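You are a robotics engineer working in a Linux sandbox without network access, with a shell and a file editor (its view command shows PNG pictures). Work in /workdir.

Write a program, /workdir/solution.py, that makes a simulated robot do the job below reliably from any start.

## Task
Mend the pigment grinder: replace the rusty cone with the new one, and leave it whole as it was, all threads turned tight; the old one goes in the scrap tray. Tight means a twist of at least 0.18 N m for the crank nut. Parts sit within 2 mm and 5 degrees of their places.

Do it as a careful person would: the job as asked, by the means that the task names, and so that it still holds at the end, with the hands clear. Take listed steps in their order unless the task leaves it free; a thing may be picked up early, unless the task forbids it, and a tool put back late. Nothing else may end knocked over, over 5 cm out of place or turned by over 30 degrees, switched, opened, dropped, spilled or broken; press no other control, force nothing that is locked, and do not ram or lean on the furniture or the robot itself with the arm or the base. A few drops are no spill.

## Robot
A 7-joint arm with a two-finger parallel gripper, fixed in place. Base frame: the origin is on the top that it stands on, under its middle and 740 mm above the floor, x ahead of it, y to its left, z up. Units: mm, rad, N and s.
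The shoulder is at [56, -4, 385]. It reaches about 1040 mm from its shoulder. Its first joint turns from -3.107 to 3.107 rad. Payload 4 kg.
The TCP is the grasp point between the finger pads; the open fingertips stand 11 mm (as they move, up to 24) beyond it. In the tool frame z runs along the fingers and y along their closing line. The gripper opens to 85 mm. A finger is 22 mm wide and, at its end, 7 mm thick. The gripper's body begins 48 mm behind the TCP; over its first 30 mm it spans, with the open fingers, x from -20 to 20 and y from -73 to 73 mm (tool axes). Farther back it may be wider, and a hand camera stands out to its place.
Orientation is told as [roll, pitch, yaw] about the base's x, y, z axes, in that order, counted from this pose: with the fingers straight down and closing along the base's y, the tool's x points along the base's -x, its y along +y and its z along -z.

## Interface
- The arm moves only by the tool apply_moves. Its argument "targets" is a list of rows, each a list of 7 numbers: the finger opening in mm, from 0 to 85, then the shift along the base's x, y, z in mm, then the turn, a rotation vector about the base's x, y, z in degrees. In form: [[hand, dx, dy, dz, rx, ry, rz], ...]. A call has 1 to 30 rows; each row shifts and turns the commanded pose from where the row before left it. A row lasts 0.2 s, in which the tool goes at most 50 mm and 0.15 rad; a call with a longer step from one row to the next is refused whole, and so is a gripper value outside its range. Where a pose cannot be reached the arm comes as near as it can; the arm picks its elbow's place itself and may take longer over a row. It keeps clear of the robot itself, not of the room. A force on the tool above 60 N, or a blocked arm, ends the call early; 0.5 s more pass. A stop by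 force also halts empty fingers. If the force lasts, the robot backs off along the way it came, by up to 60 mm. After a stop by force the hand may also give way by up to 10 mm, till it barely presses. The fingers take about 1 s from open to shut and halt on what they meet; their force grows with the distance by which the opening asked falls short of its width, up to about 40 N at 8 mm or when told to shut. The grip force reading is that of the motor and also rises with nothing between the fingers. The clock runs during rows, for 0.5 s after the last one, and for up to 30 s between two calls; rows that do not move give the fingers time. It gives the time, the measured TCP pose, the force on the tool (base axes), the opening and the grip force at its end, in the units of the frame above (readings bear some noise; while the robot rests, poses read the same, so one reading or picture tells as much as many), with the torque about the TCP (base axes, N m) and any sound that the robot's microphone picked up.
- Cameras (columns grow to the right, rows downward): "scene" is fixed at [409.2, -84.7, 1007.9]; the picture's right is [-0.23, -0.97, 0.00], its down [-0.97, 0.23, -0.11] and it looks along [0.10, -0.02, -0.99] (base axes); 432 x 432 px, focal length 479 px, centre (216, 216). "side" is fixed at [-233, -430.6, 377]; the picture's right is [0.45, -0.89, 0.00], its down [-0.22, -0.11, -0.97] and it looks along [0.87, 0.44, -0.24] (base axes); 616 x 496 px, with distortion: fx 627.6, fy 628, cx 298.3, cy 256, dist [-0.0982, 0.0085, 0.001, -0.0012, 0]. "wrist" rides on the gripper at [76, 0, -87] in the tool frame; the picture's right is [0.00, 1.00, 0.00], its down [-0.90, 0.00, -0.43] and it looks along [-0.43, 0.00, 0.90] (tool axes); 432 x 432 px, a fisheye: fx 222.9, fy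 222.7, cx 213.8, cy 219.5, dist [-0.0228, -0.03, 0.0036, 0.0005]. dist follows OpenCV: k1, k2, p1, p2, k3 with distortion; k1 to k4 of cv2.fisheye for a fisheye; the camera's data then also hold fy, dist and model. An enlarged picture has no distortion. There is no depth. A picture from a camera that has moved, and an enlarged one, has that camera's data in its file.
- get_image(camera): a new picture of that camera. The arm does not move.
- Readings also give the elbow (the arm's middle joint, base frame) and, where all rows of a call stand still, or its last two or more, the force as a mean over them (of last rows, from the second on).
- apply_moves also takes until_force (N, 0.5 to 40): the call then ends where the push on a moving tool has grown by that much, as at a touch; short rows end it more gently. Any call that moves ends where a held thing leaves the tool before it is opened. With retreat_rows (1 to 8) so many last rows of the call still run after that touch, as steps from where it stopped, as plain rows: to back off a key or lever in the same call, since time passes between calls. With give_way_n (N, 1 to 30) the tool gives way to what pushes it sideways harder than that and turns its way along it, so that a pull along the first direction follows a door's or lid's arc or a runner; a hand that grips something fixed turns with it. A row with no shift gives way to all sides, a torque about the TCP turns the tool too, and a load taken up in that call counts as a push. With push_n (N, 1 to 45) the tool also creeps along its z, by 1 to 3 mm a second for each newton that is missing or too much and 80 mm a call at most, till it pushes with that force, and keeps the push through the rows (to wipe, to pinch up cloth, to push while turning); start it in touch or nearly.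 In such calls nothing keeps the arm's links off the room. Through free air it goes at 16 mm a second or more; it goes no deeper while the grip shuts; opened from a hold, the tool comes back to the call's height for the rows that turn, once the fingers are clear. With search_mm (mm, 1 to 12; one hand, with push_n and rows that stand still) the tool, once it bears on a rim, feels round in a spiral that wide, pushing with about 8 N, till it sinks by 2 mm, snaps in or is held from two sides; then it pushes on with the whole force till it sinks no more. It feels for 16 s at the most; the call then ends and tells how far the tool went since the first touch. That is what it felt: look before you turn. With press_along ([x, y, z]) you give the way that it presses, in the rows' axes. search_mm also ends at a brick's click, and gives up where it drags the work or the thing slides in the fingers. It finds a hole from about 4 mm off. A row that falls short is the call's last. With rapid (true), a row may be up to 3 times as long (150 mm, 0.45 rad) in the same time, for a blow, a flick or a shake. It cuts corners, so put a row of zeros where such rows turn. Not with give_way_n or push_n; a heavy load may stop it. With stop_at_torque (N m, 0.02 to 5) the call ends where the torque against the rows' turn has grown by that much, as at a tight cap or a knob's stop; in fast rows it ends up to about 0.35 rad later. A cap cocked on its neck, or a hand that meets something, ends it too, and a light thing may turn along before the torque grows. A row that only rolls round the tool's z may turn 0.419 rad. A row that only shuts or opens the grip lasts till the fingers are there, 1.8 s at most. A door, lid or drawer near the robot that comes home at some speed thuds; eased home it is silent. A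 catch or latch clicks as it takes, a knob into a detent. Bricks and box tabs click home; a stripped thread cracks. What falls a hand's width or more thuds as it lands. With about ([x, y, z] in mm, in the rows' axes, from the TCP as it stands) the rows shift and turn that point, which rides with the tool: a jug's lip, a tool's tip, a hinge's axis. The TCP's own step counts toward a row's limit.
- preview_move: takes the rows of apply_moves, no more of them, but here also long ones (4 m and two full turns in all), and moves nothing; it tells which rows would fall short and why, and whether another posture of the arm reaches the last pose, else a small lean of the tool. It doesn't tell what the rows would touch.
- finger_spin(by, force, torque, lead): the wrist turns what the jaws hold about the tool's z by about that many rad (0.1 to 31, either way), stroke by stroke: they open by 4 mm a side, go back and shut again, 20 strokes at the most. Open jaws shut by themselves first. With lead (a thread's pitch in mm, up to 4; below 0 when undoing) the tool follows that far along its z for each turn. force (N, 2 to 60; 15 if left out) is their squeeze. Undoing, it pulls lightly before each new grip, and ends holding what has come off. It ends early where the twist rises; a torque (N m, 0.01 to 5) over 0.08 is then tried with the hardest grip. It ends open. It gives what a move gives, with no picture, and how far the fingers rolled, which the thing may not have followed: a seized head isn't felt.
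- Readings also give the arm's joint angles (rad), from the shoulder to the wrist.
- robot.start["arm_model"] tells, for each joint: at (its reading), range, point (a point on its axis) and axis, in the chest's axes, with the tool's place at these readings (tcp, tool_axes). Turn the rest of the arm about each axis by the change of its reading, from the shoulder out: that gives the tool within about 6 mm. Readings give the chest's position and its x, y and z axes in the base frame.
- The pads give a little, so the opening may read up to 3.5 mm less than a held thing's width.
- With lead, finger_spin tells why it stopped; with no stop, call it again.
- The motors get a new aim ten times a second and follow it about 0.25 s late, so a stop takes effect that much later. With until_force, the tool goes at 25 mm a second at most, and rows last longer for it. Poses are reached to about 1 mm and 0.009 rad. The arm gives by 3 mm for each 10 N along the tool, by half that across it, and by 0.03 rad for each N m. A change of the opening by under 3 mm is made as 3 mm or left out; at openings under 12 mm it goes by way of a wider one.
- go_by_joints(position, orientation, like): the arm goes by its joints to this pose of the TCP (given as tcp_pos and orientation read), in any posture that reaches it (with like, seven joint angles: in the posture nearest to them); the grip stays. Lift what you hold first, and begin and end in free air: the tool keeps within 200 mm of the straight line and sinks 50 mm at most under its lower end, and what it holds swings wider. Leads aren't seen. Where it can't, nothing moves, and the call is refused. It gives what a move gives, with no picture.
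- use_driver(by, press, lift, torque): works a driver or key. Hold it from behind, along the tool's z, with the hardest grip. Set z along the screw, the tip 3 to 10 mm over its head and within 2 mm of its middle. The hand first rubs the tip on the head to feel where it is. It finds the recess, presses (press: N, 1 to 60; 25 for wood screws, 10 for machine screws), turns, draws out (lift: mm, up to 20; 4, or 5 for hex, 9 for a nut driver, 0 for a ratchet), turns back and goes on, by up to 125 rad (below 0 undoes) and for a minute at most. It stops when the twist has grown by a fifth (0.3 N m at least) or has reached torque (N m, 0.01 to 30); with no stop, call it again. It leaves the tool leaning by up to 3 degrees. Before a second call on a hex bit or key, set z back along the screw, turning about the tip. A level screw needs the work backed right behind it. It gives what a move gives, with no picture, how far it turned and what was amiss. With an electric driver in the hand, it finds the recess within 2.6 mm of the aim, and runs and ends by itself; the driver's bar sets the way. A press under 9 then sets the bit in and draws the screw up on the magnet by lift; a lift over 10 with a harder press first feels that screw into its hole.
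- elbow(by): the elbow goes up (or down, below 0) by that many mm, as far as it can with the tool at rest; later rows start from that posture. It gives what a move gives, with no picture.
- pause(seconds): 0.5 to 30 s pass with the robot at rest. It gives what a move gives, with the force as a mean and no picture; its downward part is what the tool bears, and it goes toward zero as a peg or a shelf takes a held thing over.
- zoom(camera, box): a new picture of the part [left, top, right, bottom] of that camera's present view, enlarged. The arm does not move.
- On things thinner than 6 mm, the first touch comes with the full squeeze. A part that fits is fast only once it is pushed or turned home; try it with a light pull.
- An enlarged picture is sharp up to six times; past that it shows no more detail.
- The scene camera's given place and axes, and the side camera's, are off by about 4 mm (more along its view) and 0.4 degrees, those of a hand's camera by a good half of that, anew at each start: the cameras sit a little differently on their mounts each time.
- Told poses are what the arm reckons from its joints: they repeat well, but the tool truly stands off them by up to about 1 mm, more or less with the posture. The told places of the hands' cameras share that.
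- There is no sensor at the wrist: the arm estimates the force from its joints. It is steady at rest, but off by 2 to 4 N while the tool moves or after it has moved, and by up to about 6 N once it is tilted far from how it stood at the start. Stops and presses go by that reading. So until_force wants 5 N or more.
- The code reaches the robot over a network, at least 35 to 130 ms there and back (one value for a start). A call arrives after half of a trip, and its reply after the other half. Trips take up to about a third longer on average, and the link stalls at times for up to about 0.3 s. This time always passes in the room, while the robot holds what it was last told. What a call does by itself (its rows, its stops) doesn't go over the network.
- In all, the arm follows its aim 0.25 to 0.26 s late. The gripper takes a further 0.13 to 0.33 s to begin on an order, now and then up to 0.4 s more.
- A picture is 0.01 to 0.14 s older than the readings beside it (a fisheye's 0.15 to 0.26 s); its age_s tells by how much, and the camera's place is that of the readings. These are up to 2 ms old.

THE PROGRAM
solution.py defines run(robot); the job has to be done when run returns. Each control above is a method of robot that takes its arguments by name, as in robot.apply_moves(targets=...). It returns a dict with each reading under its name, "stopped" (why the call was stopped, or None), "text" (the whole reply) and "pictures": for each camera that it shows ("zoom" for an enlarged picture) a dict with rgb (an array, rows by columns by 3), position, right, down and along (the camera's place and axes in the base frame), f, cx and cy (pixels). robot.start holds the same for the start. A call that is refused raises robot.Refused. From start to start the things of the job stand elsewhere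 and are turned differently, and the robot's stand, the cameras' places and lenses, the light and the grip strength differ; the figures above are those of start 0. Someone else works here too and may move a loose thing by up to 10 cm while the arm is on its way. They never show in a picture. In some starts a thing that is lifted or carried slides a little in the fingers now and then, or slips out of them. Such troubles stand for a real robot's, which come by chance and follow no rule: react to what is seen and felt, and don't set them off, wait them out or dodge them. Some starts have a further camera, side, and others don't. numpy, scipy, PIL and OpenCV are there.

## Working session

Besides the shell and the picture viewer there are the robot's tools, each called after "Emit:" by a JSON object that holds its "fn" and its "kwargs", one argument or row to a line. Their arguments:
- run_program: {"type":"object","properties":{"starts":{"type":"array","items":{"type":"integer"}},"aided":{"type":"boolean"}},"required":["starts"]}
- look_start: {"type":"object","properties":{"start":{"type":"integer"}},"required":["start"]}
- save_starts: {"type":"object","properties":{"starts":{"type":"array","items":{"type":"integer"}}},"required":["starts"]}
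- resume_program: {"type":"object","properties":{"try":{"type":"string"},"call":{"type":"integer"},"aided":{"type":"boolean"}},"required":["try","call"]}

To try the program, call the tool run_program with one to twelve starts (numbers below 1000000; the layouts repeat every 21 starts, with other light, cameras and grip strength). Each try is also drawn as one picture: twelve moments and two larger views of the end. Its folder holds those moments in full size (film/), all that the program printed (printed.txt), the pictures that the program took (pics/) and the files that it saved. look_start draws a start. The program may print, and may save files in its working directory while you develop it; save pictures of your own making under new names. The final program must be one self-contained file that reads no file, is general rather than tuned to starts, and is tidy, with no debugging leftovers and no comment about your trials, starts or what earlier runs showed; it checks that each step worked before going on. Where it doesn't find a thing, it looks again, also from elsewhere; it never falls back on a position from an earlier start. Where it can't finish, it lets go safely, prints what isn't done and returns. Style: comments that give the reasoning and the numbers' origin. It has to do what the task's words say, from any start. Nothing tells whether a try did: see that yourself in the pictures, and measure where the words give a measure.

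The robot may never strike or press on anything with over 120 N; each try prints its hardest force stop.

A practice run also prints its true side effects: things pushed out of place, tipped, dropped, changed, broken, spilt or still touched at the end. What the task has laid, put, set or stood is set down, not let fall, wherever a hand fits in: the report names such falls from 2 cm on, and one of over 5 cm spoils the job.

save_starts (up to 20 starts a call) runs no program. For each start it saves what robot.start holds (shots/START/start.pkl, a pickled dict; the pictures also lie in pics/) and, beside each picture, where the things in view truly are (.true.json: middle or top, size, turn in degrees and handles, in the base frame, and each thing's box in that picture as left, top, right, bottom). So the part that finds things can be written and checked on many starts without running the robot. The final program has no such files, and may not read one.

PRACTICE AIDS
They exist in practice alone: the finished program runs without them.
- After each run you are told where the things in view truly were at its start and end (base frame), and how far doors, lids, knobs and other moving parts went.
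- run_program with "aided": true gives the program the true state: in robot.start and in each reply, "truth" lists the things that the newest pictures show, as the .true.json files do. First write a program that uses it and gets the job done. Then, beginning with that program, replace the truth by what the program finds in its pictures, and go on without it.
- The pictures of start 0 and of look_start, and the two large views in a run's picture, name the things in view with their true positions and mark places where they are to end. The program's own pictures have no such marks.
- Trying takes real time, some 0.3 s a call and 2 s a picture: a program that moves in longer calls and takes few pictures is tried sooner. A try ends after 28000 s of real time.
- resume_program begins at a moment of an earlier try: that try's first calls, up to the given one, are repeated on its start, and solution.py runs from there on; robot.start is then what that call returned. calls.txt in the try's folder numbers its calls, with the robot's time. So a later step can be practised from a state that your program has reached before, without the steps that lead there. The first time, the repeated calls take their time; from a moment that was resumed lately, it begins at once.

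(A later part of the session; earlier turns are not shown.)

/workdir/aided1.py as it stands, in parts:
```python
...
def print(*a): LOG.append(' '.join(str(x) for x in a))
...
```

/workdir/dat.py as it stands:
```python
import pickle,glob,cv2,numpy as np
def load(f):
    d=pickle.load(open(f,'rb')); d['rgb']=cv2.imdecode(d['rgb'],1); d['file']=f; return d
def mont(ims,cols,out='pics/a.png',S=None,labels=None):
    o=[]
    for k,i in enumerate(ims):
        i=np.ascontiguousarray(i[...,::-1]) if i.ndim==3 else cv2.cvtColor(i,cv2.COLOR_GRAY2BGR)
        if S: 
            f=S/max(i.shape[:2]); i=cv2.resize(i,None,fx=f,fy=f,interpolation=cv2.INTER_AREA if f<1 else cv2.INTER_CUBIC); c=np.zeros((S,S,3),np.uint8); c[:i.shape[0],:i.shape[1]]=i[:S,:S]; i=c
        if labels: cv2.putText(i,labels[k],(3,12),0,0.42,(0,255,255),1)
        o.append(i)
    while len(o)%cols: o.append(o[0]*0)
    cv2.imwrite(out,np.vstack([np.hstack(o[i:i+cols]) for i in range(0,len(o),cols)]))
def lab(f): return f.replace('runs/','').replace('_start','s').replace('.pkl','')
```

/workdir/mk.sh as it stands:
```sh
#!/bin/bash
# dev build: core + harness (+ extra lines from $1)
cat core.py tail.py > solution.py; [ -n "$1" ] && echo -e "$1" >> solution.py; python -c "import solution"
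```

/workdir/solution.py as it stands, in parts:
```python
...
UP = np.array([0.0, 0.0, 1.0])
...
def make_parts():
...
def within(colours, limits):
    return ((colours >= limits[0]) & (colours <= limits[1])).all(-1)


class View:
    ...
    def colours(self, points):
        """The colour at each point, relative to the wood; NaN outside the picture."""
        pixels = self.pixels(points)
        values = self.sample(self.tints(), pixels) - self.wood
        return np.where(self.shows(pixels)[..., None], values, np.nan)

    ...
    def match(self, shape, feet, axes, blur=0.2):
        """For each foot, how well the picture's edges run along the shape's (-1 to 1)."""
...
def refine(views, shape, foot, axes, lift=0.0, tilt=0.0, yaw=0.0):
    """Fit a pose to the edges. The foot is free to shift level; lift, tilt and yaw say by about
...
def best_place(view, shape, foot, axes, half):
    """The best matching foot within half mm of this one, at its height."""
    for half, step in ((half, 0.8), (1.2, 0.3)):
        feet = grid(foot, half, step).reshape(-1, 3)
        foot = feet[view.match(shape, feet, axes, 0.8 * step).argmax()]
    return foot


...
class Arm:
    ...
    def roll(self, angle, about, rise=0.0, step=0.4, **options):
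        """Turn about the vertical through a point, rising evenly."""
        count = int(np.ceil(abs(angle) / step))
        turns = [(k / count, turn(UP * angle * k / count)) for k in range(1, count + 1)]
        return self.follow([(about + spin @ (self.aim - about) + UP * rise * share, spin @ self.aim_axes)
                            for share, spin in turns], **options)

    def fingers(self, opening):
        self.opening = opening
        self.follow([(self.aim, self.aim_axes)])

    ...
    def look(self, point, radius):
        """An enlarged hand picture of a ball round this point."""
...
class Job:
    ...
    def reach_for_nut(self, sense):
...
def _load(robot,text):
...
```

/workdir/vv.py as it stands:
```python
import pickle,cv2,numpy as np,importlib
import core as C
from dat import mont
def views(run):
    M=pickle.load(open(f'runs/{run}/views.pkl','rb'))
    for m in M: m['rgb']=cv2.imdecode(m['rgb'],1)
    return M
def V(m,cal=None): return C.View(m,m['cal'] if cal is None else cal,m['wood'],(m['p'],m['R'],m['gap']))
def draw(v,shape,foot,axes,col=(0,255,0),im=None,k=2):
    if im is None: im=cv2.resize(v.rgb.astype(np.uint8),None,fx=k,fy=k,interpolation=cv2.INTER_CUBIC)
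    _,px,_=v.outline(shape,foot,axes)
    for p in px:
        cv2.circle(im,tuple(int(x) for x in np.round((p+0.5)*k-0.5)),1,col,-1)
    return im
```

Emit:
{"fn": "run_program", "kwargs": {
  "starts": [46,51,54,55,56,57,60,61,42,43,48,52],
  "aided": true
}}

```text
start 46: the program ran to its end; ended at 638 s after 386 calls; force stops 0; side effects: none; picture: runs/022_start46/film.png
truly, at the start (base frame, mm): pigment grinder middle [467.0, -96.0, 65.0], turned 20.0 degrees; new cone middle [255.0, -72.0, 22.0], turned -33.0 degrees; grinder hopper middle [467.0, -96.0, 68.0], turned 20.0 degrees; hopper cover middle [467.0, -96.0, 95.0], turned 20.0 degrees; grinder crank middle [494.0, -86.0, 121.0], turned 20.0 degrees; crank nut middle [467.0, -96.0, 128.0], turned 20.0 degrees; scrap top [664.0, -56.0, 4.0], turned -18.0 degrees; letter r block middle [150.0, -182.0, 12.0], turned -14.0 degrees; scrap tray middle [664.0, -56.0, 13.0], turned -18.0 degrees; spares board middle [195.0, -52.0, 9.0], turned 10.0 degrees; grinder leaflet middle [410.0, 132.0, 133.0], turned 0.0 degrees
truly, at the end (base frame, mm): pigment grinder middle [466.0, -96.0, 65.0], turned 20.0 degrees; new cone middle [466.0, -96.0, 63.0], turned 17.0 degrees; grinder hopper middle [466.0, -97.0, 68.0], turned 20.0 degrees; hopper cover middle [466.0, -96.0, 95.0], turned 8.0 degrees; grinder crank middle [494.0, -86.0, 121.0], turned 20.0 degrees; crank nut middle [466.0, -96.0, 128.0], turned 121.0 degrees; rusty cone middle [666.0, -58.0, 21.0], turned 26.0 degrees; scrap top [664.0, -56.0, 4.0], turned -18.0 degrees; grinder leaflet middle [410.0, 132.0, 133.0], turned 0.0 degrees; scrap tray middle [664.0, -56.0, 13.0], turned -18.0 degrees; spares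 board middle [195.0, -52.0, 9.0], turned 10.0 degrees; letter r block middle [150.0, -182.0, 12.0], turned -14.0 degrees
mishaps: [' MOVED new cone (255.00 -72.00 22.00) -33.00 -> (335.00 -88.', ' MOVED new cone (335.00 -88.00 17.00) -28.00 -> (345.00 -90.', " Mishap the new cone isn't where it was"]

start 51: the program ran to its end; ended at 638 s after 394 calls; force stops 0; side effects: none; picture: runs/022_start51/film.png
truly, at the start (base frame, mm): pigment grinder middle [353.0, 379.0, 65.0], turned 50.0 degrees; new cone middle [174.0, 240.0, 25.0], turned -136.0 degrees; grinder hopper middle [353.0, 379.0, 68.0], turned 50.0 degrees; hopper cover middle [353.0, 379.0, 95.0], turned 50.0 degrees; grinder crank middle [372.0, 401.0, 121.0], turned 50.0 degrees; crank nut middle [353.0, 379.0, 128.0], turned 50.0 degrees; scrap top [435.0, 499.0, 4.0], turned 54.0 degrees; grinder leaflet middle [143.0, 476.0, 133.0], turned 45.0 degrees; etching paper middle [-113.0, 552.0, 110.0], its own corners [[7.0, 566.0, 110.0], [-99.0, 672.0, 110.0], [-233.0, 537.0, 110.0], [-127.0, 431.0, 110.0]], 100% lying open; spares board middle [134.0, 239.0, 9.0], turned 33.0 degrees
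truly, at the end (base frame, mm): pigment grinder middle [353.0, 379.0, 65.0], turned 50.0 degrees; new cone middle [353.0, 378.0, 63.0], turned -149.0 degrees; grinder hopper middle [353.0, 378.0, 68.0], turned -69.0 degrees; hopper cover middle [353.0, 378.0, 95.0], turned 50.0 degrees; grinder crank middle [372.0, 401.0, 121.0], turned 49.0 degrees; crank nut middle [353.0, 379.0, 128.0], turned 150.0 degrees; rusty cone middle [436.0, 499.0, 21.0], turned 51.0 degrees; scrap top [435.0, 499.0, 4.0], turned 54.0 degrees; scrap tray middle [435.0, 499.0, 13.0], turned 54.0 degrees; grinder leaflet middle [143.0, 476.0, 133.0], turned 45.0 degrees; spares board middle [134.0, 239.0, 9.0], turned 33.0 degrees; letter r block middle [199.0, 83.0, 12.0], turned 31.0 degrees
mishaps: [' MOVED grinder hopper (311.00 221.00 22.00) 37.00 -> (399.00', " Mishap the hopper isn't where it was"]

start 54: the program ran to its end; ended at 619 s after 374 calls; force stops 0; side effects: none; picture: runs/022_start54/film.png
truly, at the start (base frame, mm): pigment grinder middle [224.0, 481.0, 65.0], turned 135.0 degrees; new cone middle [177.0, 274.0, 23.0], turned -125.0 degrees; grinder hopper middle [224.0, 481.0, 68.0], turned 135.0 degrees; hopper cover middle [224.0, 481.0, 95.0], turned 135.0 degrees; grinder crank middle [203.0, 502.0, 121.0], turned 135.0 degrees; crank nut middle [224.0, 481.0, 128.0], turned 135.0 degrees; scrap top [154.0, 738.0, 4.0], turned 79.0 degrees; grinder leaflet middle [-31.0, 450.0, 133.0], turned 89.0 degrees; scrap tray middle [154.0, 738.0, 13.0], turned 79.0 degrees; spares board middle [136.0, 227.0, 9.0], turned 95.0 degrees; letter r block middle [282.0, 200.0, 12.0], turned 76.0 degrees
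truly, at the end (base frame, mm): pigment grinder middle [224.0, 481.0, 65.0], turned 135.0 degrees; new cone middle [224.0, 482.0, 63.0], turned -131.0 degrees; grinder hopper middle [224.0, 481.0, 68.0], turned 135.0 degrees; hopper cover middle [224.0, 481.0, 95.0], turned 138.0 degrees; grinder crank middle [204.0, 502.0, 121.0], turned 133.0 degrees; crank nut middle [224.0, 481.0, 128.0], turned -130.0 degrees; rusty cone middle [154.0, 734.0, 21.0], turned 150.0 degrees; scrap top [154.0, 738.0, 4.0], turned 79.0 degrees; grinder leaflet middle [-31.0, 450.0, 133.0], turned 89.0 degrees; letter r block middle [282.0, 200.0, 12.0], turned 76.0 degrees; spares board middle [136.0, 227.0, 9.0], turned 95.0 degrees; scrap tray middle [154.0, 738.0, 13.0], turned 79.0 degrees
truly, parts that move: white flat box right back ear turns from 90 (shut) to 0 (open) degrees: 0 at the start, 0 to 0 on the way, 0 at the end; white flat box right side turns from 90 (shut) to 0 (open) degrees: 0 at the start, 0 to 0 on the way, 0 at the end; white flat box right lid wing turns from 90 (shut) to 0 (open) degrees: 0 at the start, 0 to 0 on the way, 0 at the end; white flat box back wall turns from 90 (shut) to 0 (open) degrees: -0 at the start, -0 to -0 on the way, -0 at the end; white flat box right front ear turns from 90 (shut) to 0 (open) degrees: -0 at the start, -0 to -0 on the way, -0 at the end; white flat box front wall turns from 90 (shut) to 0 (open) degrees: -0 at the start, -0 to -0 on the way, -0 at the end; white flat box wall top turns from 90 (shut) to 0 (open) degrees: -0 at the start, -0 to -0 on the way, -0 at the end; white flat box inner wall turns from 90 (shut) to 0 (open) degrees: -0 at the start, -0 to -0 on the way, -0 at the end
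mishaps: []

start 55: the program ran to its end; ended at 609 s after 372 calls; force stops 0; side effects: none; picture: runs/022_start55/film.png
truly, at the start (base frame, mm): pigment grinder middle [235.0, 493.0, 65.0], turned 113.0 degrees; new cone middle [162.0, 277.0, 22.0], turned -164.0 degrees; grinder hopper middle [235.0, 493.0, 68.0], turned 113.0 degrees; hopper cover middle [235.0, 493.0, 95.0], turned 113.0 degrees; grinder crank middle [224.0, 521.0, 121.0], turned 113.0 degrees; crank nut middle [235.0, 493.0, 128.0], turned 113.0 degrees; scrap top [154.0, 714.0, 4.0], turned 95.0 degrees; grinder leaflet middle [-32.0, 460.0, 133.0], turned 90.0 degrees; spares board middle [156.0, 224.0, 9.0], turned 97.0 degrees
truly, at the end (base frame, mm): pigment grinder middle [235.0, 494.0, 65.0], turned 113.0 degrees; new cone middle [235.0, 494.0, 63.0], turned -163.0 degrees; grinder hopper middle [235.0, 494.0, 68.0], turned 113.0 degrees; hopper cover middle [235.0, 493.0, 95.0], turned 113.0 degrees; grinder crank middle [224.0, 520.0, 121.0], turned 113.0 degrees; crank nut middle [235.0, 494.0, 128.0], turned -137.0 degrees; rusty cone middle [154.0, 712.0, 21.0], turned 124.0 degrees; scrap top [154.0, 714.0, 4.0], turned 95.0 degrees; grinder leaflet middle [-32.0, 460.0, 133.0], turned 90.0 degrees; scrap tray middle [154.0, 714.0, 13.0], turned 95.0 degrees; letter r block middle [282.0, 200.0, 12.0], turned 76.0 degrees; spares board middle [156.0, 224.0, 9.0], turned 97.0 degrees
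truly, parts that move: white flat box right back ear turns from 90 (shut) to 0 (open) degrees: 0 at the start, 0 to 0 on the way, 0 at the end; white flat box right side turns from 90 (shut) to 0 (open) degrees: 0 at the start, 0 to 0 on the way, 0 at the end; white flat box right lid wing turns from 90 (shut) to 0 (open) degrees: 0 at the start, 0 to 0 on the way, 0 at the end; white flat box right front ear turns from 90 (shut) to 0 (open) degrees: -0 at the start, -0 to -0 on the way, -0 at the end; watercolour tin lid turns from 0 (shut) to 112 (open) degrees: 112 at the start, 112 to 112 on the way, 112 at the end
mishaps: []

start 56: the program ran to its end; ended at 616 s after 370 calls; force stops 0; side effects: none; picture: runs/022_start56/film.png
truly, at the start (base frame, mm): pigment grinder middle [413.0, -104.0, 65.0], turned 26.0 degrees; new cone middle [215.0, -47.0, 25.0], turned 16.0 degrees; grinder hopper middle [413.0, -104.0, 68.0], turned 26.0 degrees; hopper cover middle [413.0, -104.0, 95.0], turned 26.0 degrees; grinder crank middle [439.0, -91.0, 121.0], turned 26.0 degrees; crank nut middle [413.0, -104.0, 128.0], turned 26.0 degrees; scrap top [598.0, -62.0, 4.0], turned 13.0 degrees; scrap tray middle [598.0, -62.0, 13.0], turned 13.0 degrees
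truly, at the end (base frame, mm): pigment grinder middle [413.0, -104.0, 65.0], turned 26.0 degrees; new cone middle [413.0, -103.0, 63.0], turned 7.0 degrees; grinder hopper middle [413.0, -104.0, 68.0], turned 26.0 degrees; hopper cover middle [412.0, -104.0, 95.0], turned 21.0 degrees; grinder crank middle [439.0, -91.0, 121.0], turned 26.0 degrees; crank nut middle [413.0, -104.0, 128.0], turned 134.0 degrees; rusty cone middle [596.0, -63.0, 21.0], turned 36.0 degrees; scrap top [598.0, -62.0, 4.0], turned 13.0 degrees; grinder leaflet middle [412.0, 131.0, 133.0], turned 0.0 degrees; scrap tray middle [598.0, -62.0, 13.0], turned 13.0 degrees; spares board middle [215.0, -47.0, 9.0], turned 16.0 degrees; letter r block middle [150.0, -182.0, 12.0], turned -14.0 degrees
truly, parts that move: white flat box right back ear turns from 90 (shut) to 0 (open) degrees: 0 at the start, 0 to 0 on the way, 0 at the end; white flat box right side turns from 90 (shut) to 0 (open) degrees: 0 at the start, 0 to 0 on the way, 0 at the end; white flat box right lid wing turns from 90 (shut) to 0 (open) degrees: 0 at the start, 0 to 0 on the way, 0 at the end; white flat box right front ear turns from 90 (shut) to 0 (open) degrees: -0 at the start, -0 to -0 on the way, -0 at the end; watercolour tin lid turns from 0 (shut) to 112 (open) degrees: 112 at the start, 112 to 112 on the way, 112 at the end
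mishaps: []

start 57: the program ran to its end; ended at 683 s after 426 calls; force stops 0; side effects: none; picture: runs/022_start57/film.png
truly, at the start (base frame, mm): pigment grinder middle [432.0, -17.0, 65.0], turned -4.0 degrees; new cone middle [245.0, 53.0, 25.0], turned 6.0 degrees; grinder hopper middle [432.0, -17.0, 68.0], turned -4.0 degrees; hopper cover middle [432.0, -17.0, 95.0], turned -4.0 degrees; grinder crank middle [461.0, -19.0, 121.0], turned -4.0 degrees; crank nut middle [432.0, -17.0, 128.0], turned -4.0 degrees; scrap top [614.0, 41.0, 4.0], turned -6.0 degrees; scrap tray middle [614.0, 41.0, 13.0], turned -6.0 degrees; grinder leaflet middle [410.0, 232.0, 133.0], turned 0.0 degrees
truly, at the end (base frame, mm): pigment grinder middle [432.0, -17.0, 65.0], turned -4.0 degrees; new cone middle [432.0, -17.0, 63.0], turned -13.0 degrees; grinder hopper middle [432.0, -17.0, 68.0], turned -4.0 degrees; hopper cover middle [432.0, -17.0, 95.0], turned -4.0 degrees; grinder crank middle [461.0, -20.0, 121.0], turned -6.0 degrees; crank nut middle [432.0, -17.0, 128.0], turned 99.0 degrees; rusty cone middle [614.0, 41.0, 21.0], turned 1.0 degrees; scrap top [614.0, 41.0, 4.0], turned -6.0 degrees; grinder leaflet middle [410.0, 232.0, 133.0], turned 0.0 degrees; scrap tray middle [614.0, 41.0, 13.0], turned -6.0 degrees; spares board middle [201.0, 39.0, 9.0], turned -14.0 degrees; letter r block middle [150.0, -82.0, 12.0], turned -14.0 degrees
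mishaps: [' Mishap the rusty cone slipped out of the fingers', ' MOVED grinder crank (567.00 -83.00 15.00) -10.00 -> (632.00', ' MOVED grinder crank (632.00 -76.00 15.00) -7.00 -> (641.00 ', " Mishap the crank isn't where it was", ' Mishap the nut slipped out of the fingers']

start 60: the program ran to its end; ended at 605 s after 373 calls; force stops 0; side effects: none; picture: runs/022_start60/film.png
truly, at the start (base frame, mm): pigment grinder middle [434.0, -77.0, 65.0], turned 47.0 degrees; new cone middle [302.0, -12.0, 25.0], turned 44.0 degrees; grinder hopper middle [434.0, -77.0, 68.0], turned 47.0 degrees; hopper cover middle [434.0, -77.0, 95.0], turned 47.0 degrees; grinder crank middle [454.0, -56.0, 121.0], turned 47.0 degrees; crank nut middle [434.0, -77.0, 128.0], turned 47.0 degrees; scrap top [716.0, 11.0, 4.0], turned -6.0 degrees; grinder leaflet middle [399.0, 181.0, 133.0], turned 2.0 degrees; scrap tray middle [716.0, 11.0, 13.0], turned -6.0 degrees; spares board middle [264.0, -11.0, 9.0], turned -11.0 degrees
truly, at the end (base frame, mm): pigment grinder middle [434.0, -77.0, 65.0], turned 47.0 degrees; new cone middle [434.0, -76.0, 63.0], turned 35.0 degrees; grinder hopper middle [434.0, -77.0, 68.0], turned 47.0 degrees; hopper cover middle [434.0, -77.0, 95.0], turned 57.0 degrees; grinder crank middle [453.0, -55.0, 121.0], turned 48.0 degrees; crank nut middle [434.0, -77.0, 128.0], turned 147.0 degrees; rusty cone middle [716.0, 11.0, 21.0], turned 62.0 degrees; scrap top [716.0, 11.0, 4.0], turned -6.0 degrees; spares board middle [264.0, -11.0, 9.0], turned -11.0 degrees; grinder leaflet middle [399.0, 181.0, 133.0], turned 2.0 degrees; letter r block middle [200.0, -132.0, 12.0], turned -14.0 degrees; scrap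 tray middle [716.0, 11.0, 13.0], turned -6.0 degrees
mishaps: []

start 61: the program ran to its end; ended at 620 s after 372 calls; force stops 0; side effects: none; picture: runs/022_start61/film.png
truly, at the start (base frame, mm): pigment grinder middle [233.0, 488.0, 65.0], turned 117.0 degrees; new cone middle [154.0, 235.0, 25.0], turned 110.0 degrees; grinder hopper middle [233.0, 488.0, 68.0], turned 117.0 degrees; hopper cover middle [233.0, 488.0, 95.0], turned 117.0 degrees; grinder crank middle [219.0, 514.0, 121.0], turned 117.0 degrees; crank nut middle [233.0, 488.0, 128.0], turned 117.0 degrees; scrap top [159.0, 662.0, 4.0], turned 72.0 degrees; grinder leaflet middle [-32.0, 442.0, 133.0], turned 90.0 degrees; etching paper middle [-270.0, 310.0, 110.0], its own corners [[-195.0, 405.0, 110.0], [-345.0, 405.0, 110.0], [-345.0, 215.0, 110.0], [-195.0, 215.0, 110.0]], 100% lying open
truly, at the end (base frame, mm): pigment grinder middle [233.0, 488.0, 65.0], turned 117.0 degrees; new cone middle [233.0, 488.0, 63.0], turned 112.0 degrees; grinder hopper middle [233.0, 488.0, 68.0], turned 117.0 degrees; hopper cover middle [233.0, 488.0, 95.0], turned 117.0 degrees; grinder crank middle [219.0, 514.0, 121.0], turned 117.0 degrees; crank nut middle [233.0, 488.0, 128.0], turned -139.0 degrees; rusty cone middle [159.0, 663.0, 21.0], turned 128.0 degrees; scrap top [159.0, 662.0, 4.0], turned 72.0 degrees; scrap tray middle [159.0, 662.0, 13.0], turned 72.0 degrees; grinder leaflet middle [-32.0, 442.0, 133.0], turned 90.0 degrees; spares board middle [154.0, 235.0, 9.0], turned 110.0 degrees; letter r block middle [282.0, 200.0, 12.0], turned 76.0 degrees
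truly, parts that move: white flat box right back ear turns from 90 (shut) to 0 (open) degrees: 0 at the start, 0 to 0 on the way, 0 at the end; white flat box right side turns from 90 (shut) to 0 (open) degrees: 0 at the start, 0 to 0 on the way, 0 at the end; white flat box right lid wing turns from 90 (shut) to 0 (open) degrees: 0 at the start, 0 to 0 on the way, 0 at the end; white flat box right front ear turns from 90 (shut) to 0 (open) degrees: -0 at the start, -0 to -0 on the way, -0 at the end; watercolour tin lid turns from 0 (shut) to 112 (open) degrees: 112 at the start, 112 to 112 on the way, 112 at the end
mishaps: []

start 42: the program ran to its end; ended at 664 s after 385 calls; force stops 0; side effects: none; picture: runs/022_start42/film.png
truly, at the start (base frame, mm): pigment grinder middle [435.0, -20.0, 65.0], turned -11.0 degrees; new cone middle [213.0, -12.0, 25.0], turned -17.0 degrees; grinder hopper middle [435.0, -20.0, 68.0], turned -11.0 degrees; hopper cover middle [435.0, -20.0, 95.0], turned -11.0 degrees; grinder crank middle [464.0, -25.0, 121.0], turned -11.0 degrees; crank nut middle [435.0, -20.0, 128.0], turned -11.0 degrees; scrap top [736.0, -11.0, 4.0], turned 7.0 degrees; etching paper middle [310.0, 420.0, 110.0], its own corners [[405.0, 345.0, 110.0], [405.0, 495.0, 110.0], [215.0, 495.0, 110.0], [215.0, 345.0, 110.0]], 100% lying open; grinder leaflet middle [450.0, 181.0, 133.0], turned -1.0 degrees; etching paper middle [310.0, 610.0, 110.0], its own corners [[405.0, 535.0, 110.0], [405.0, 685.0, 110.0], [215.0, 685.0, 110.0], [215.0, 535.0, 110.0]], 100% lying open; proof book middle [10.0, 440.0, 120.0], turned 98.0 degrees
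truly, at the end (base frame, mm): pigment grinder middle [435.0, -20.0, 65.0], turned -11.0 degrees; new cone middle [435.0, -19.0, 63.0], turned -17.0 degrees; grinder hopper middle [436.0, -20.0, 68.0], turned -11.0 degrees; hopper cover middle [435.0, -20.0, 95.0], turned -11.0 degrees; grinder crank middle [464.0, -26.0, 121.0], turned -13.0 degrees; crank nut middle [435.0, -20.0, 128.0], turned 78.0 degrees; rusty cone middle [736.0, -11.0, 21.0], turned -9.0 degrees; scrap top [736.0, -11.0, 4.0], turned 7.0 degrees; grinder leaflet middle [450.0, 181.0, 133.0], turned -1.0 degrees; spares board middle [213.0, -12.0, 9.0], turned -17.0 degrees; letter r block middle [200.0, -132.0, 12.0], turned -14.0 degrees; scrap tray middle [736.0, -11.0, 13.0], turned 7.0 degrees
mishaps: [" Mishap the nut can't be made out"]

start 43: the program ran to its end; ended at 511 s after 184 calls; force stops 0; side effects: none; picture: runs/022_start43/film.png
truly, at the start (base frame, mm): pigment grinder middle [459.0, -146.0, 65.0], turned 31.0 degrees; new cone middle [226.0, -43.0, 25.0], turned 154.0 degrees; grinder hopper middle [459.0, -146.0, 68.0], turned 31.0 degrees; hopper cover middle [459.0, -146.0, 95.0], turned 31.0 degrees; grinder crank middle [484.0, -131.0, 121.0], turned 31.0 degrees; crank nut middle [459.0, -146.0, 128.0], turned 31.0 degrees; scrap top [666.0, -54.0, 4.0], turned 8.0 degrees; letter r block middle [150.0, -182.0, 12.0], turned -14.0 degrees
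truly, at the end (base frame, mm): pigment grinder middle [460.0, -146.0, 65.0], turned 31.0 degrees; new cone middle [226.0, -43.0, 25.0], turned 154.0 degrees; grinder hopper middle [460.0, -146.0, 68.0], turned 31.0 degrees; hopper cover middle [459.0, -146.0, 95.0], turned 31.0 degrees; grinder crank middle [567.0, -150.0, 11.0], turned -31.0 degrees; crank nut middle [339.0, -38.0, 9.0], turned 58.0 degrees; scrap top [666.0, -54.0, 4.0], turned 8.0 degrees; etching paper middle [260.0, 370.0, 110.0], its own corners [[355.0, 295.0, 110.0], [355.0, 445.0, 110.0], [165.0, 445.0, 110.0], [165.0, 295.0, 110.0]], 100% lying open; proof book middle [-40.0, 390.0, 120.0], turned 98.0 degrees; etching paper middle [260.0, 560.0, 110.0], its own corners [[355.0, 485.0, 110.0], [355.0, 635.0, 110.0], [165.0, 635.0, 110.0], [165.0, 485.0, 110.0]], 100% lying open; grinder leaflet middle [423.0, 132.0, 133.0], turned 0.0 degrees
truly, parts that move: white flat box right back ear turns from 90 (shut) to 0 (open) degrees: 0 at the start, 0 to 0 on the way, 0 at the end; white flat box right lid wing turns from 90 (shut) to 0 (open) degrees: 0 at the start, 0 to 0 on the way, 0 at the end; white flat box right side turns from 90 (shut) to 0 (open) degrees: 0 at the start, 0 to 0 on the way, 0 at the end; watercolour tin lid turns from 0 (shut) to 112 (open) degrees: 112 at the start, 112 to 112 on the way, 112 at the end
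Stopped: the crank is nowhere to be seen standing. Not done: take off the crank; take off the cover; take off the hopper; put the rusty cone into the scrap tray; fit the new cone; fit the hopper; fit the cover; fit the crank; screw on the nut and tighten it.
mishaps: [' Mishap the crank slipped out of the fingers', ' Failure the crank is nowhere to be seen standing']

start 48: the program ran to its end; ended at 618 s after 371 calls; force stops 0; side effects: none; picture: runs/022_start48/film.png
truly, at the start (base frame, mm): pigment grinder middle [307.0, 250.0, 65.0], turned 4.0 degrees; new cone middle [189.0, 158.0, 23.0], turned -55.0 degrees; grinder hopper middle [307.0, 250.0, 68.0], turned 4.0 degrees; hopper cover middle [307.0, 250.0, 95.0], turned 4.0 degrees; grinder crank middle [336.0, 252.0, 121.0], turned 4.0 degrees; crank nut middle [307.0, 250.0, 128.0], turned 4.0 degrees; scrap top [428.0, 419.0, 4.0], turned 48.0 degrees; scrap tray middle [428.0, 419.0, 13.0], turned 48.0 degrees; letter r block middle [199.0, 13.0, 12.0], turned 31.0 degrees
truly, at the end (base frame, mm): pigment grinder middle [307.0, 250.0, 65.0], turned 4.0 degrees; new cone middle [306.0, 250.0, 63.0], turned -68.0 degrees; grinder hopper middle [307.0, 250.0, 68.0], turned 8.0 degrees; hopper cover middle [307.0, 249.0, 95.0], turned 5.0 degrees; grinder crank middle [336.0, 252.0, 121.0], turned 4.0 degrees; crank nut middle [307.0, 250.0, 128.0], turned 109.0 degrees; rusty cone middle [427.0, 419.0, 21.0], turned 13.0 degrees; scrap top [428.0, 419.0, 4.0], turned 48.0 degrees; grinder leaflet middle [167.0, 427.0, 133.0], turned 44.0 degrees; scrap tray middle [428.0, 419.0, 13.0], turned 48.0 degrees; spares board middle [128.0, 153.0, 9.0], turned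 59.0 degrees; letter r block middle [199.0, 13.0, 12.0], turned 31.0 degrees
truly, parts that move: white flat box right side turns from 90 (shut) to 0 (open) degrees: 0 at the start, 0 to 0 on the way, 0 at the end; white flat box right back ear turns from 90 (shut) to 0 (open) degrees: 0 at the start, 0 to 0 on the way, 0 at the end; white flat box right front ear turns from 90 (shut) to 0 (open) degrees: -0 at the start, -0 to -0 on the way, -0 at the end; white flat box right lid wing turns from 90 (shut) to 0 (open) degrees: 0 at the start, 0 to 0 on the way, 0 at the end; watercolour tin lid turns from 0 (shut) to 112 (open) degrees: 112 at the start, 112 to 112 on the way, 112 at the end
mishaps: []

start 52: the program ran to its end; ended at 616 s after 374 calls; force stops 0; side effects: none; picture: runs/022_start52/film.png
truly, at the start (base frame, mm): pigment grinder middle [320.0, 360.0, 65.0], turned 81.0 degrees; new cone middle [128.0, 244.0, 22.0], turned 147.0 degrees; grinder hopper middle [320.0, 360.0, 68.0], turned 81.0 degrees; hopper cover middle [320.0, 360.0, 95.0], turned 81.0 degrees; grinder crank middle [324.0, 389.0, 121.0], turned 81.0 degrees; crank nut middle [320.0, 360.0, 128.0], turned 81.0 degrees; scrap top [470.0, 553.0, 4.0], turned 43.0 degrees; letter r block middle [199.0, 83.0, 12.0], turned 31.0 degrees; spares board middle [95.0, 203.0, 9.0], turned 52.0 degrees; grinder leaflet middle [161.0, 489.0, 133.0], turned 45.0 degrees
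truly, at the end (base frame, mm): pigment grinder middle [320.0, 360.0, 65.0], turned 81.0 degrees; new cone middle [320.0, 359.0, 63.0], turned 122.0 degrees; grinder hopper middle [320.0, 360.0, 68.0], turned 81.0 degrees; hopper cover middle [319.0, 360.0, 95.0], turned 77.0 degrees; grinder crank middle [324.0, 388.0, 121.0], turned 81.0 degrees; crank nut middle [320.0, 360.0, 128.0], turned -178.0 degrees; rusty cone middle [470.0, 552.0, 21.0], turned 76.0 degrees; scrap top [470.0, 553.0, 4.0], turned 43.0 degrees; grinder leaflet middle [161.0, 489.0, 133.0], turned 45.0 degrees; scrap tray middle [470.0, 553.0, 13.0], turned 43.0 degrees; spares board middle [95.0, 203.0, 9.0], turned 52.0 degrees; letter r block middle [199.0, 83.0, 12.0], turned 31.0 degrees
mishaps: []
```

```bash
cd /workdir && grep -B6 -A3 "can't be made" runs/022_start42/log.txt | cut -c1-150; grep -B4 -A6 "slipped" runs/022_start43/log.txt | cut -c1-170;  grep -B2 -A3 "slipped" runs/022_start57/log.txt | cut -c1-150; cat > q1.py <<'E'
from vv import *
ims=[]
M=views('022_start43'); k=[i for i,m in enumerate(M) if m['tag'].startswith('find_on')][0] if any(m['tag'].startswith('find_on') for m in M) else 20
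ims+= [M[k]['rgb'],M[k+3]['rgb']]; print(M[k+3]['tag'],M[-1]['truth']['grinder crank'])
M=views('022_start42'); ims+=[m['rgb'] for m in M if m['tag'].startswith(('calibrate'))][:2]; print([m['tag'] for m in M[:12]])
cv2.imwrite('pics/q1.png',np.hstack([cv2.resize(i,(440,440)) for i in ims])[...,::-1])
E
python q1.py
```

```text
  570  tighten (2.15 True) ((120.00 87.00) (106.00 -13.00) (0.00 -11.00)) (-11.00 -11.00 -11.00)
  582  .c362 0 by=6.283185307179586 force=30 torque=0.3 lead=1.25 (435.60 -19.90 148.00) F (-0.40 0.90 -0.20) tz -0.02 gap 41.10 fingers rolled: 0.035
  582  tighten (0.04 True) ((120.00 84.00) (106.00 -13.00) (0.00 -11.00)) (-11.00 -11.00 -11.00)
  595  .c363 0 by=6.283185307179586 force=30 torque=0.3 lead=1.25 (435.60 -20.40 147.90) F (-0.20 -0.40 -1.30) tz -0.06 gap 41.10 fingers rolled: 0.01
  595  tighten (0.02 True) ((120.00 82.00) (106.00 -13.00) (0.00 -11.00)) (-11.00 -11.00 -11.00)
  602  measure nut False v90 0.44 [435.1 -19.7 119.4] R(0.0,0.0,y-0.0) err[0.1 0.3 -0.6] ttilt 0 tyaw 82.0
  602  !! Mishap the nut can't be made out
  602 > screw_on
  610  sight_grinder True v91 0.62 0.45 [435.4 -19.5 0.0] err[0.4 0.5 -0.0]
  612  .c374 7 until_f=12 (435.70 -20.00 148.70) F (0.60 0.10 1.00) tz 0.05 gap 52.40 
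  199  hold crank [0.9 0.3 24.9] gap 22.40
  201  .c119 6 until_f=15 (458.90 -146.60 159.60) F (-0.90 0.10 -0.30) tz 0.06 gap 22.40 
  202  free_spot crank ([585.6 -176.3 0.0] -0.32)
  204  .c121 7  (585.10 -175.10 175.10) F (-1.40 -0.10 0.60) tz 0.16 gap 9.50 heard: thud | stopped in row 7: the held thing left the tool
  204  !! Mishap the crank slipped out of the fingers
  204 > park crank
  204  > find crank
  218   measure crank False v25 0.28 [540.3 -141.6 8.5] R(0.0,0.0,y-26.5) err[-1.6 -6.6 12.5] ttilt 84 tyaw -31.0
  505   !! Failure the crank is nowhere to be seen standing
  505 > clear_away
  511 END cpu 217.18 tray [663.6 -55.2 0.0] crank angle 31.40 {'pigment grinder': ([460.0, -146.0, 65.0], 31.0, 0), 'grinder crank': ([567.0, -150.0, 11.0], -31.0, 84)}
  294  hold rusty cone [0.0 -0.1 46.9] gap 22.00
  297  .c184 18 until_f=15 (431.10 -16.20 131.10) F (0.30 -0.80 0.20) tz -0.22 gap 10.40 stopped in row 8: the held thing left the tool
  297  !! Mishap the rusty cone slipped out of the fingers
  297 > scrap
  297  > find rusty cone
  297   > find_on_spindle rusty cone
--
  492   hold nut [0.5 -0.1 29.7] gap 27.20
  494   .c343 7  (686.50 173.90 121.40) F (0.90 1.10 -0.70) tz -0.17 gap 15.60 stopped in row 5: the held thing left the tool
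  494   !! Mishap the nut slipped out of the fingers
  494 > screw_on
  494  > find nut
  504   measure nut True v101 0.81 [689.4 170.5 1.2] R(0.0,0.0,y0.0) err[0.4 0.5 1.2] ttilt 0 tyaw 34.0
find.pick {'name': 'grinder crank', 'centre': [567.0, -150.0, 11.0], 'size': [81.0, 23.0, 30.0], 'yaw': -31.0, 'tilt': 84, 'foot_top_z': [-5.0, 27.0]}
['find_grinder.survey', 'find_grinder.survey', 'calibrate.survey', 'calibrate.survey', 'calibrate.survey', 'calibrate.survey', 'calibrate.survey', 'survey.attempt', 'survey.attempt', 'survey.attempt', 'survey.attempt', 'find.survey']
```

View /workdir/pics/q1.png

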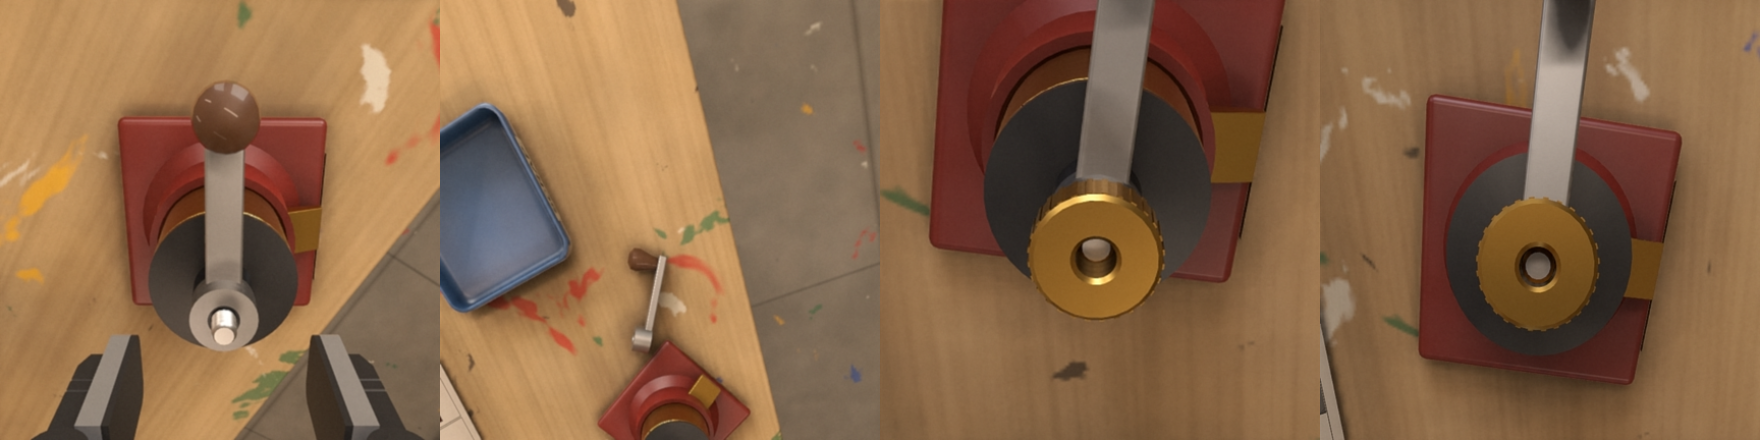

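```bash
cd /workdir && cat > q5.py <<'E'
from vv import *
import glob
P=C.make_parts(); nut=P[5]
for run in sorted(glob.glob('runs/02[12]_*')):
    M=[m for m in views(run[5:]) if m['tag'].startswith('measure.inspect')][:2]
    if not M: continue
    vs=[V(m) for m in M]; f,a=C.refine(vs,nut.shape,C.best_place(vs[0],nut.shape,M[0]['spindle']+120*C.UP,C.UPRIGHT,3),C.UPRIGHT,4)
    sc=[v.match(nut.shape,f,a)[0] for v in vs]; w=[C.within(v.colours(f+nut.face),nut.colour).mean() for v in vs]
    print(run[-2:],'%.1f %.2f %.2f'%(f[2],*sc),*(['COL']+[np.round(np.median(v.colours(f+nut.face),0),2) for v in vs] if min(w)<0.6 else []),end=' | ')
E
python q5.py; ls runs/022_start54 runs/022_start61 | grep state_11; cat > x_brk.py <<'E'
def _run(robot):
    j=_load(robot,STATE); a=j.arm; n=j.nut
    j.reach_for_nut(0.2); a.fingers(0); out=[]
    def rd():
        r=robot._r.pause(seconds=0.6); a.look(j.spindle+125*UP,60); return r['wrist_torque'][2],_T['crank nut']['yaw']
    t0,y0=rd()
    for k in range(16):
        a.roll(0.012 if k<10 else 0.04,j.spindle); t,y=rd(); out.append('%.2f/%d'%(t-t0,y-y0))
    print(*out)
E
./mk.sh && echo "STATE='$(cat runs/022_start54/state_11_*)'" >> solution.py && cat x_brk.py >> solution.py && python -c "import solution"
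```

```text
24 120.8 0.81 0.79 | 26 120.4 0.81 0.78 | 27 119.7 0.81 0.75 | 28 120.9 0.75 0.77 | 29 120.5 0.80 0.78 | 32 119.9 0.85 0.33 | 33 119.3 0.83 0.73 | 34 120.9 0.80 0.64 | 37 120.0 0.79 0.76 | 38 119.9 0.81 0.77 | 39 120.3 0.83 0.77 | 40 119.9 0.83 0.36 | 42 119.5 0.82 0.31 | 46 120.8 0.83 0.77 | 48 120.1 0.82 0.75 | 51 121.1 0.77 0.72 | 52 120.7 0.82 0.78 | 54 120.1 0.84 0.74 | 55 120.2 0.83 0.73 | 56 119.8 0.83 0.79 | 57 120.6 0.77 0.72 | 60 120.3 0.84 0.62 | 61 120.2 0.81 0.72 | state_11_call373.txt
state_11_call371.txt
```

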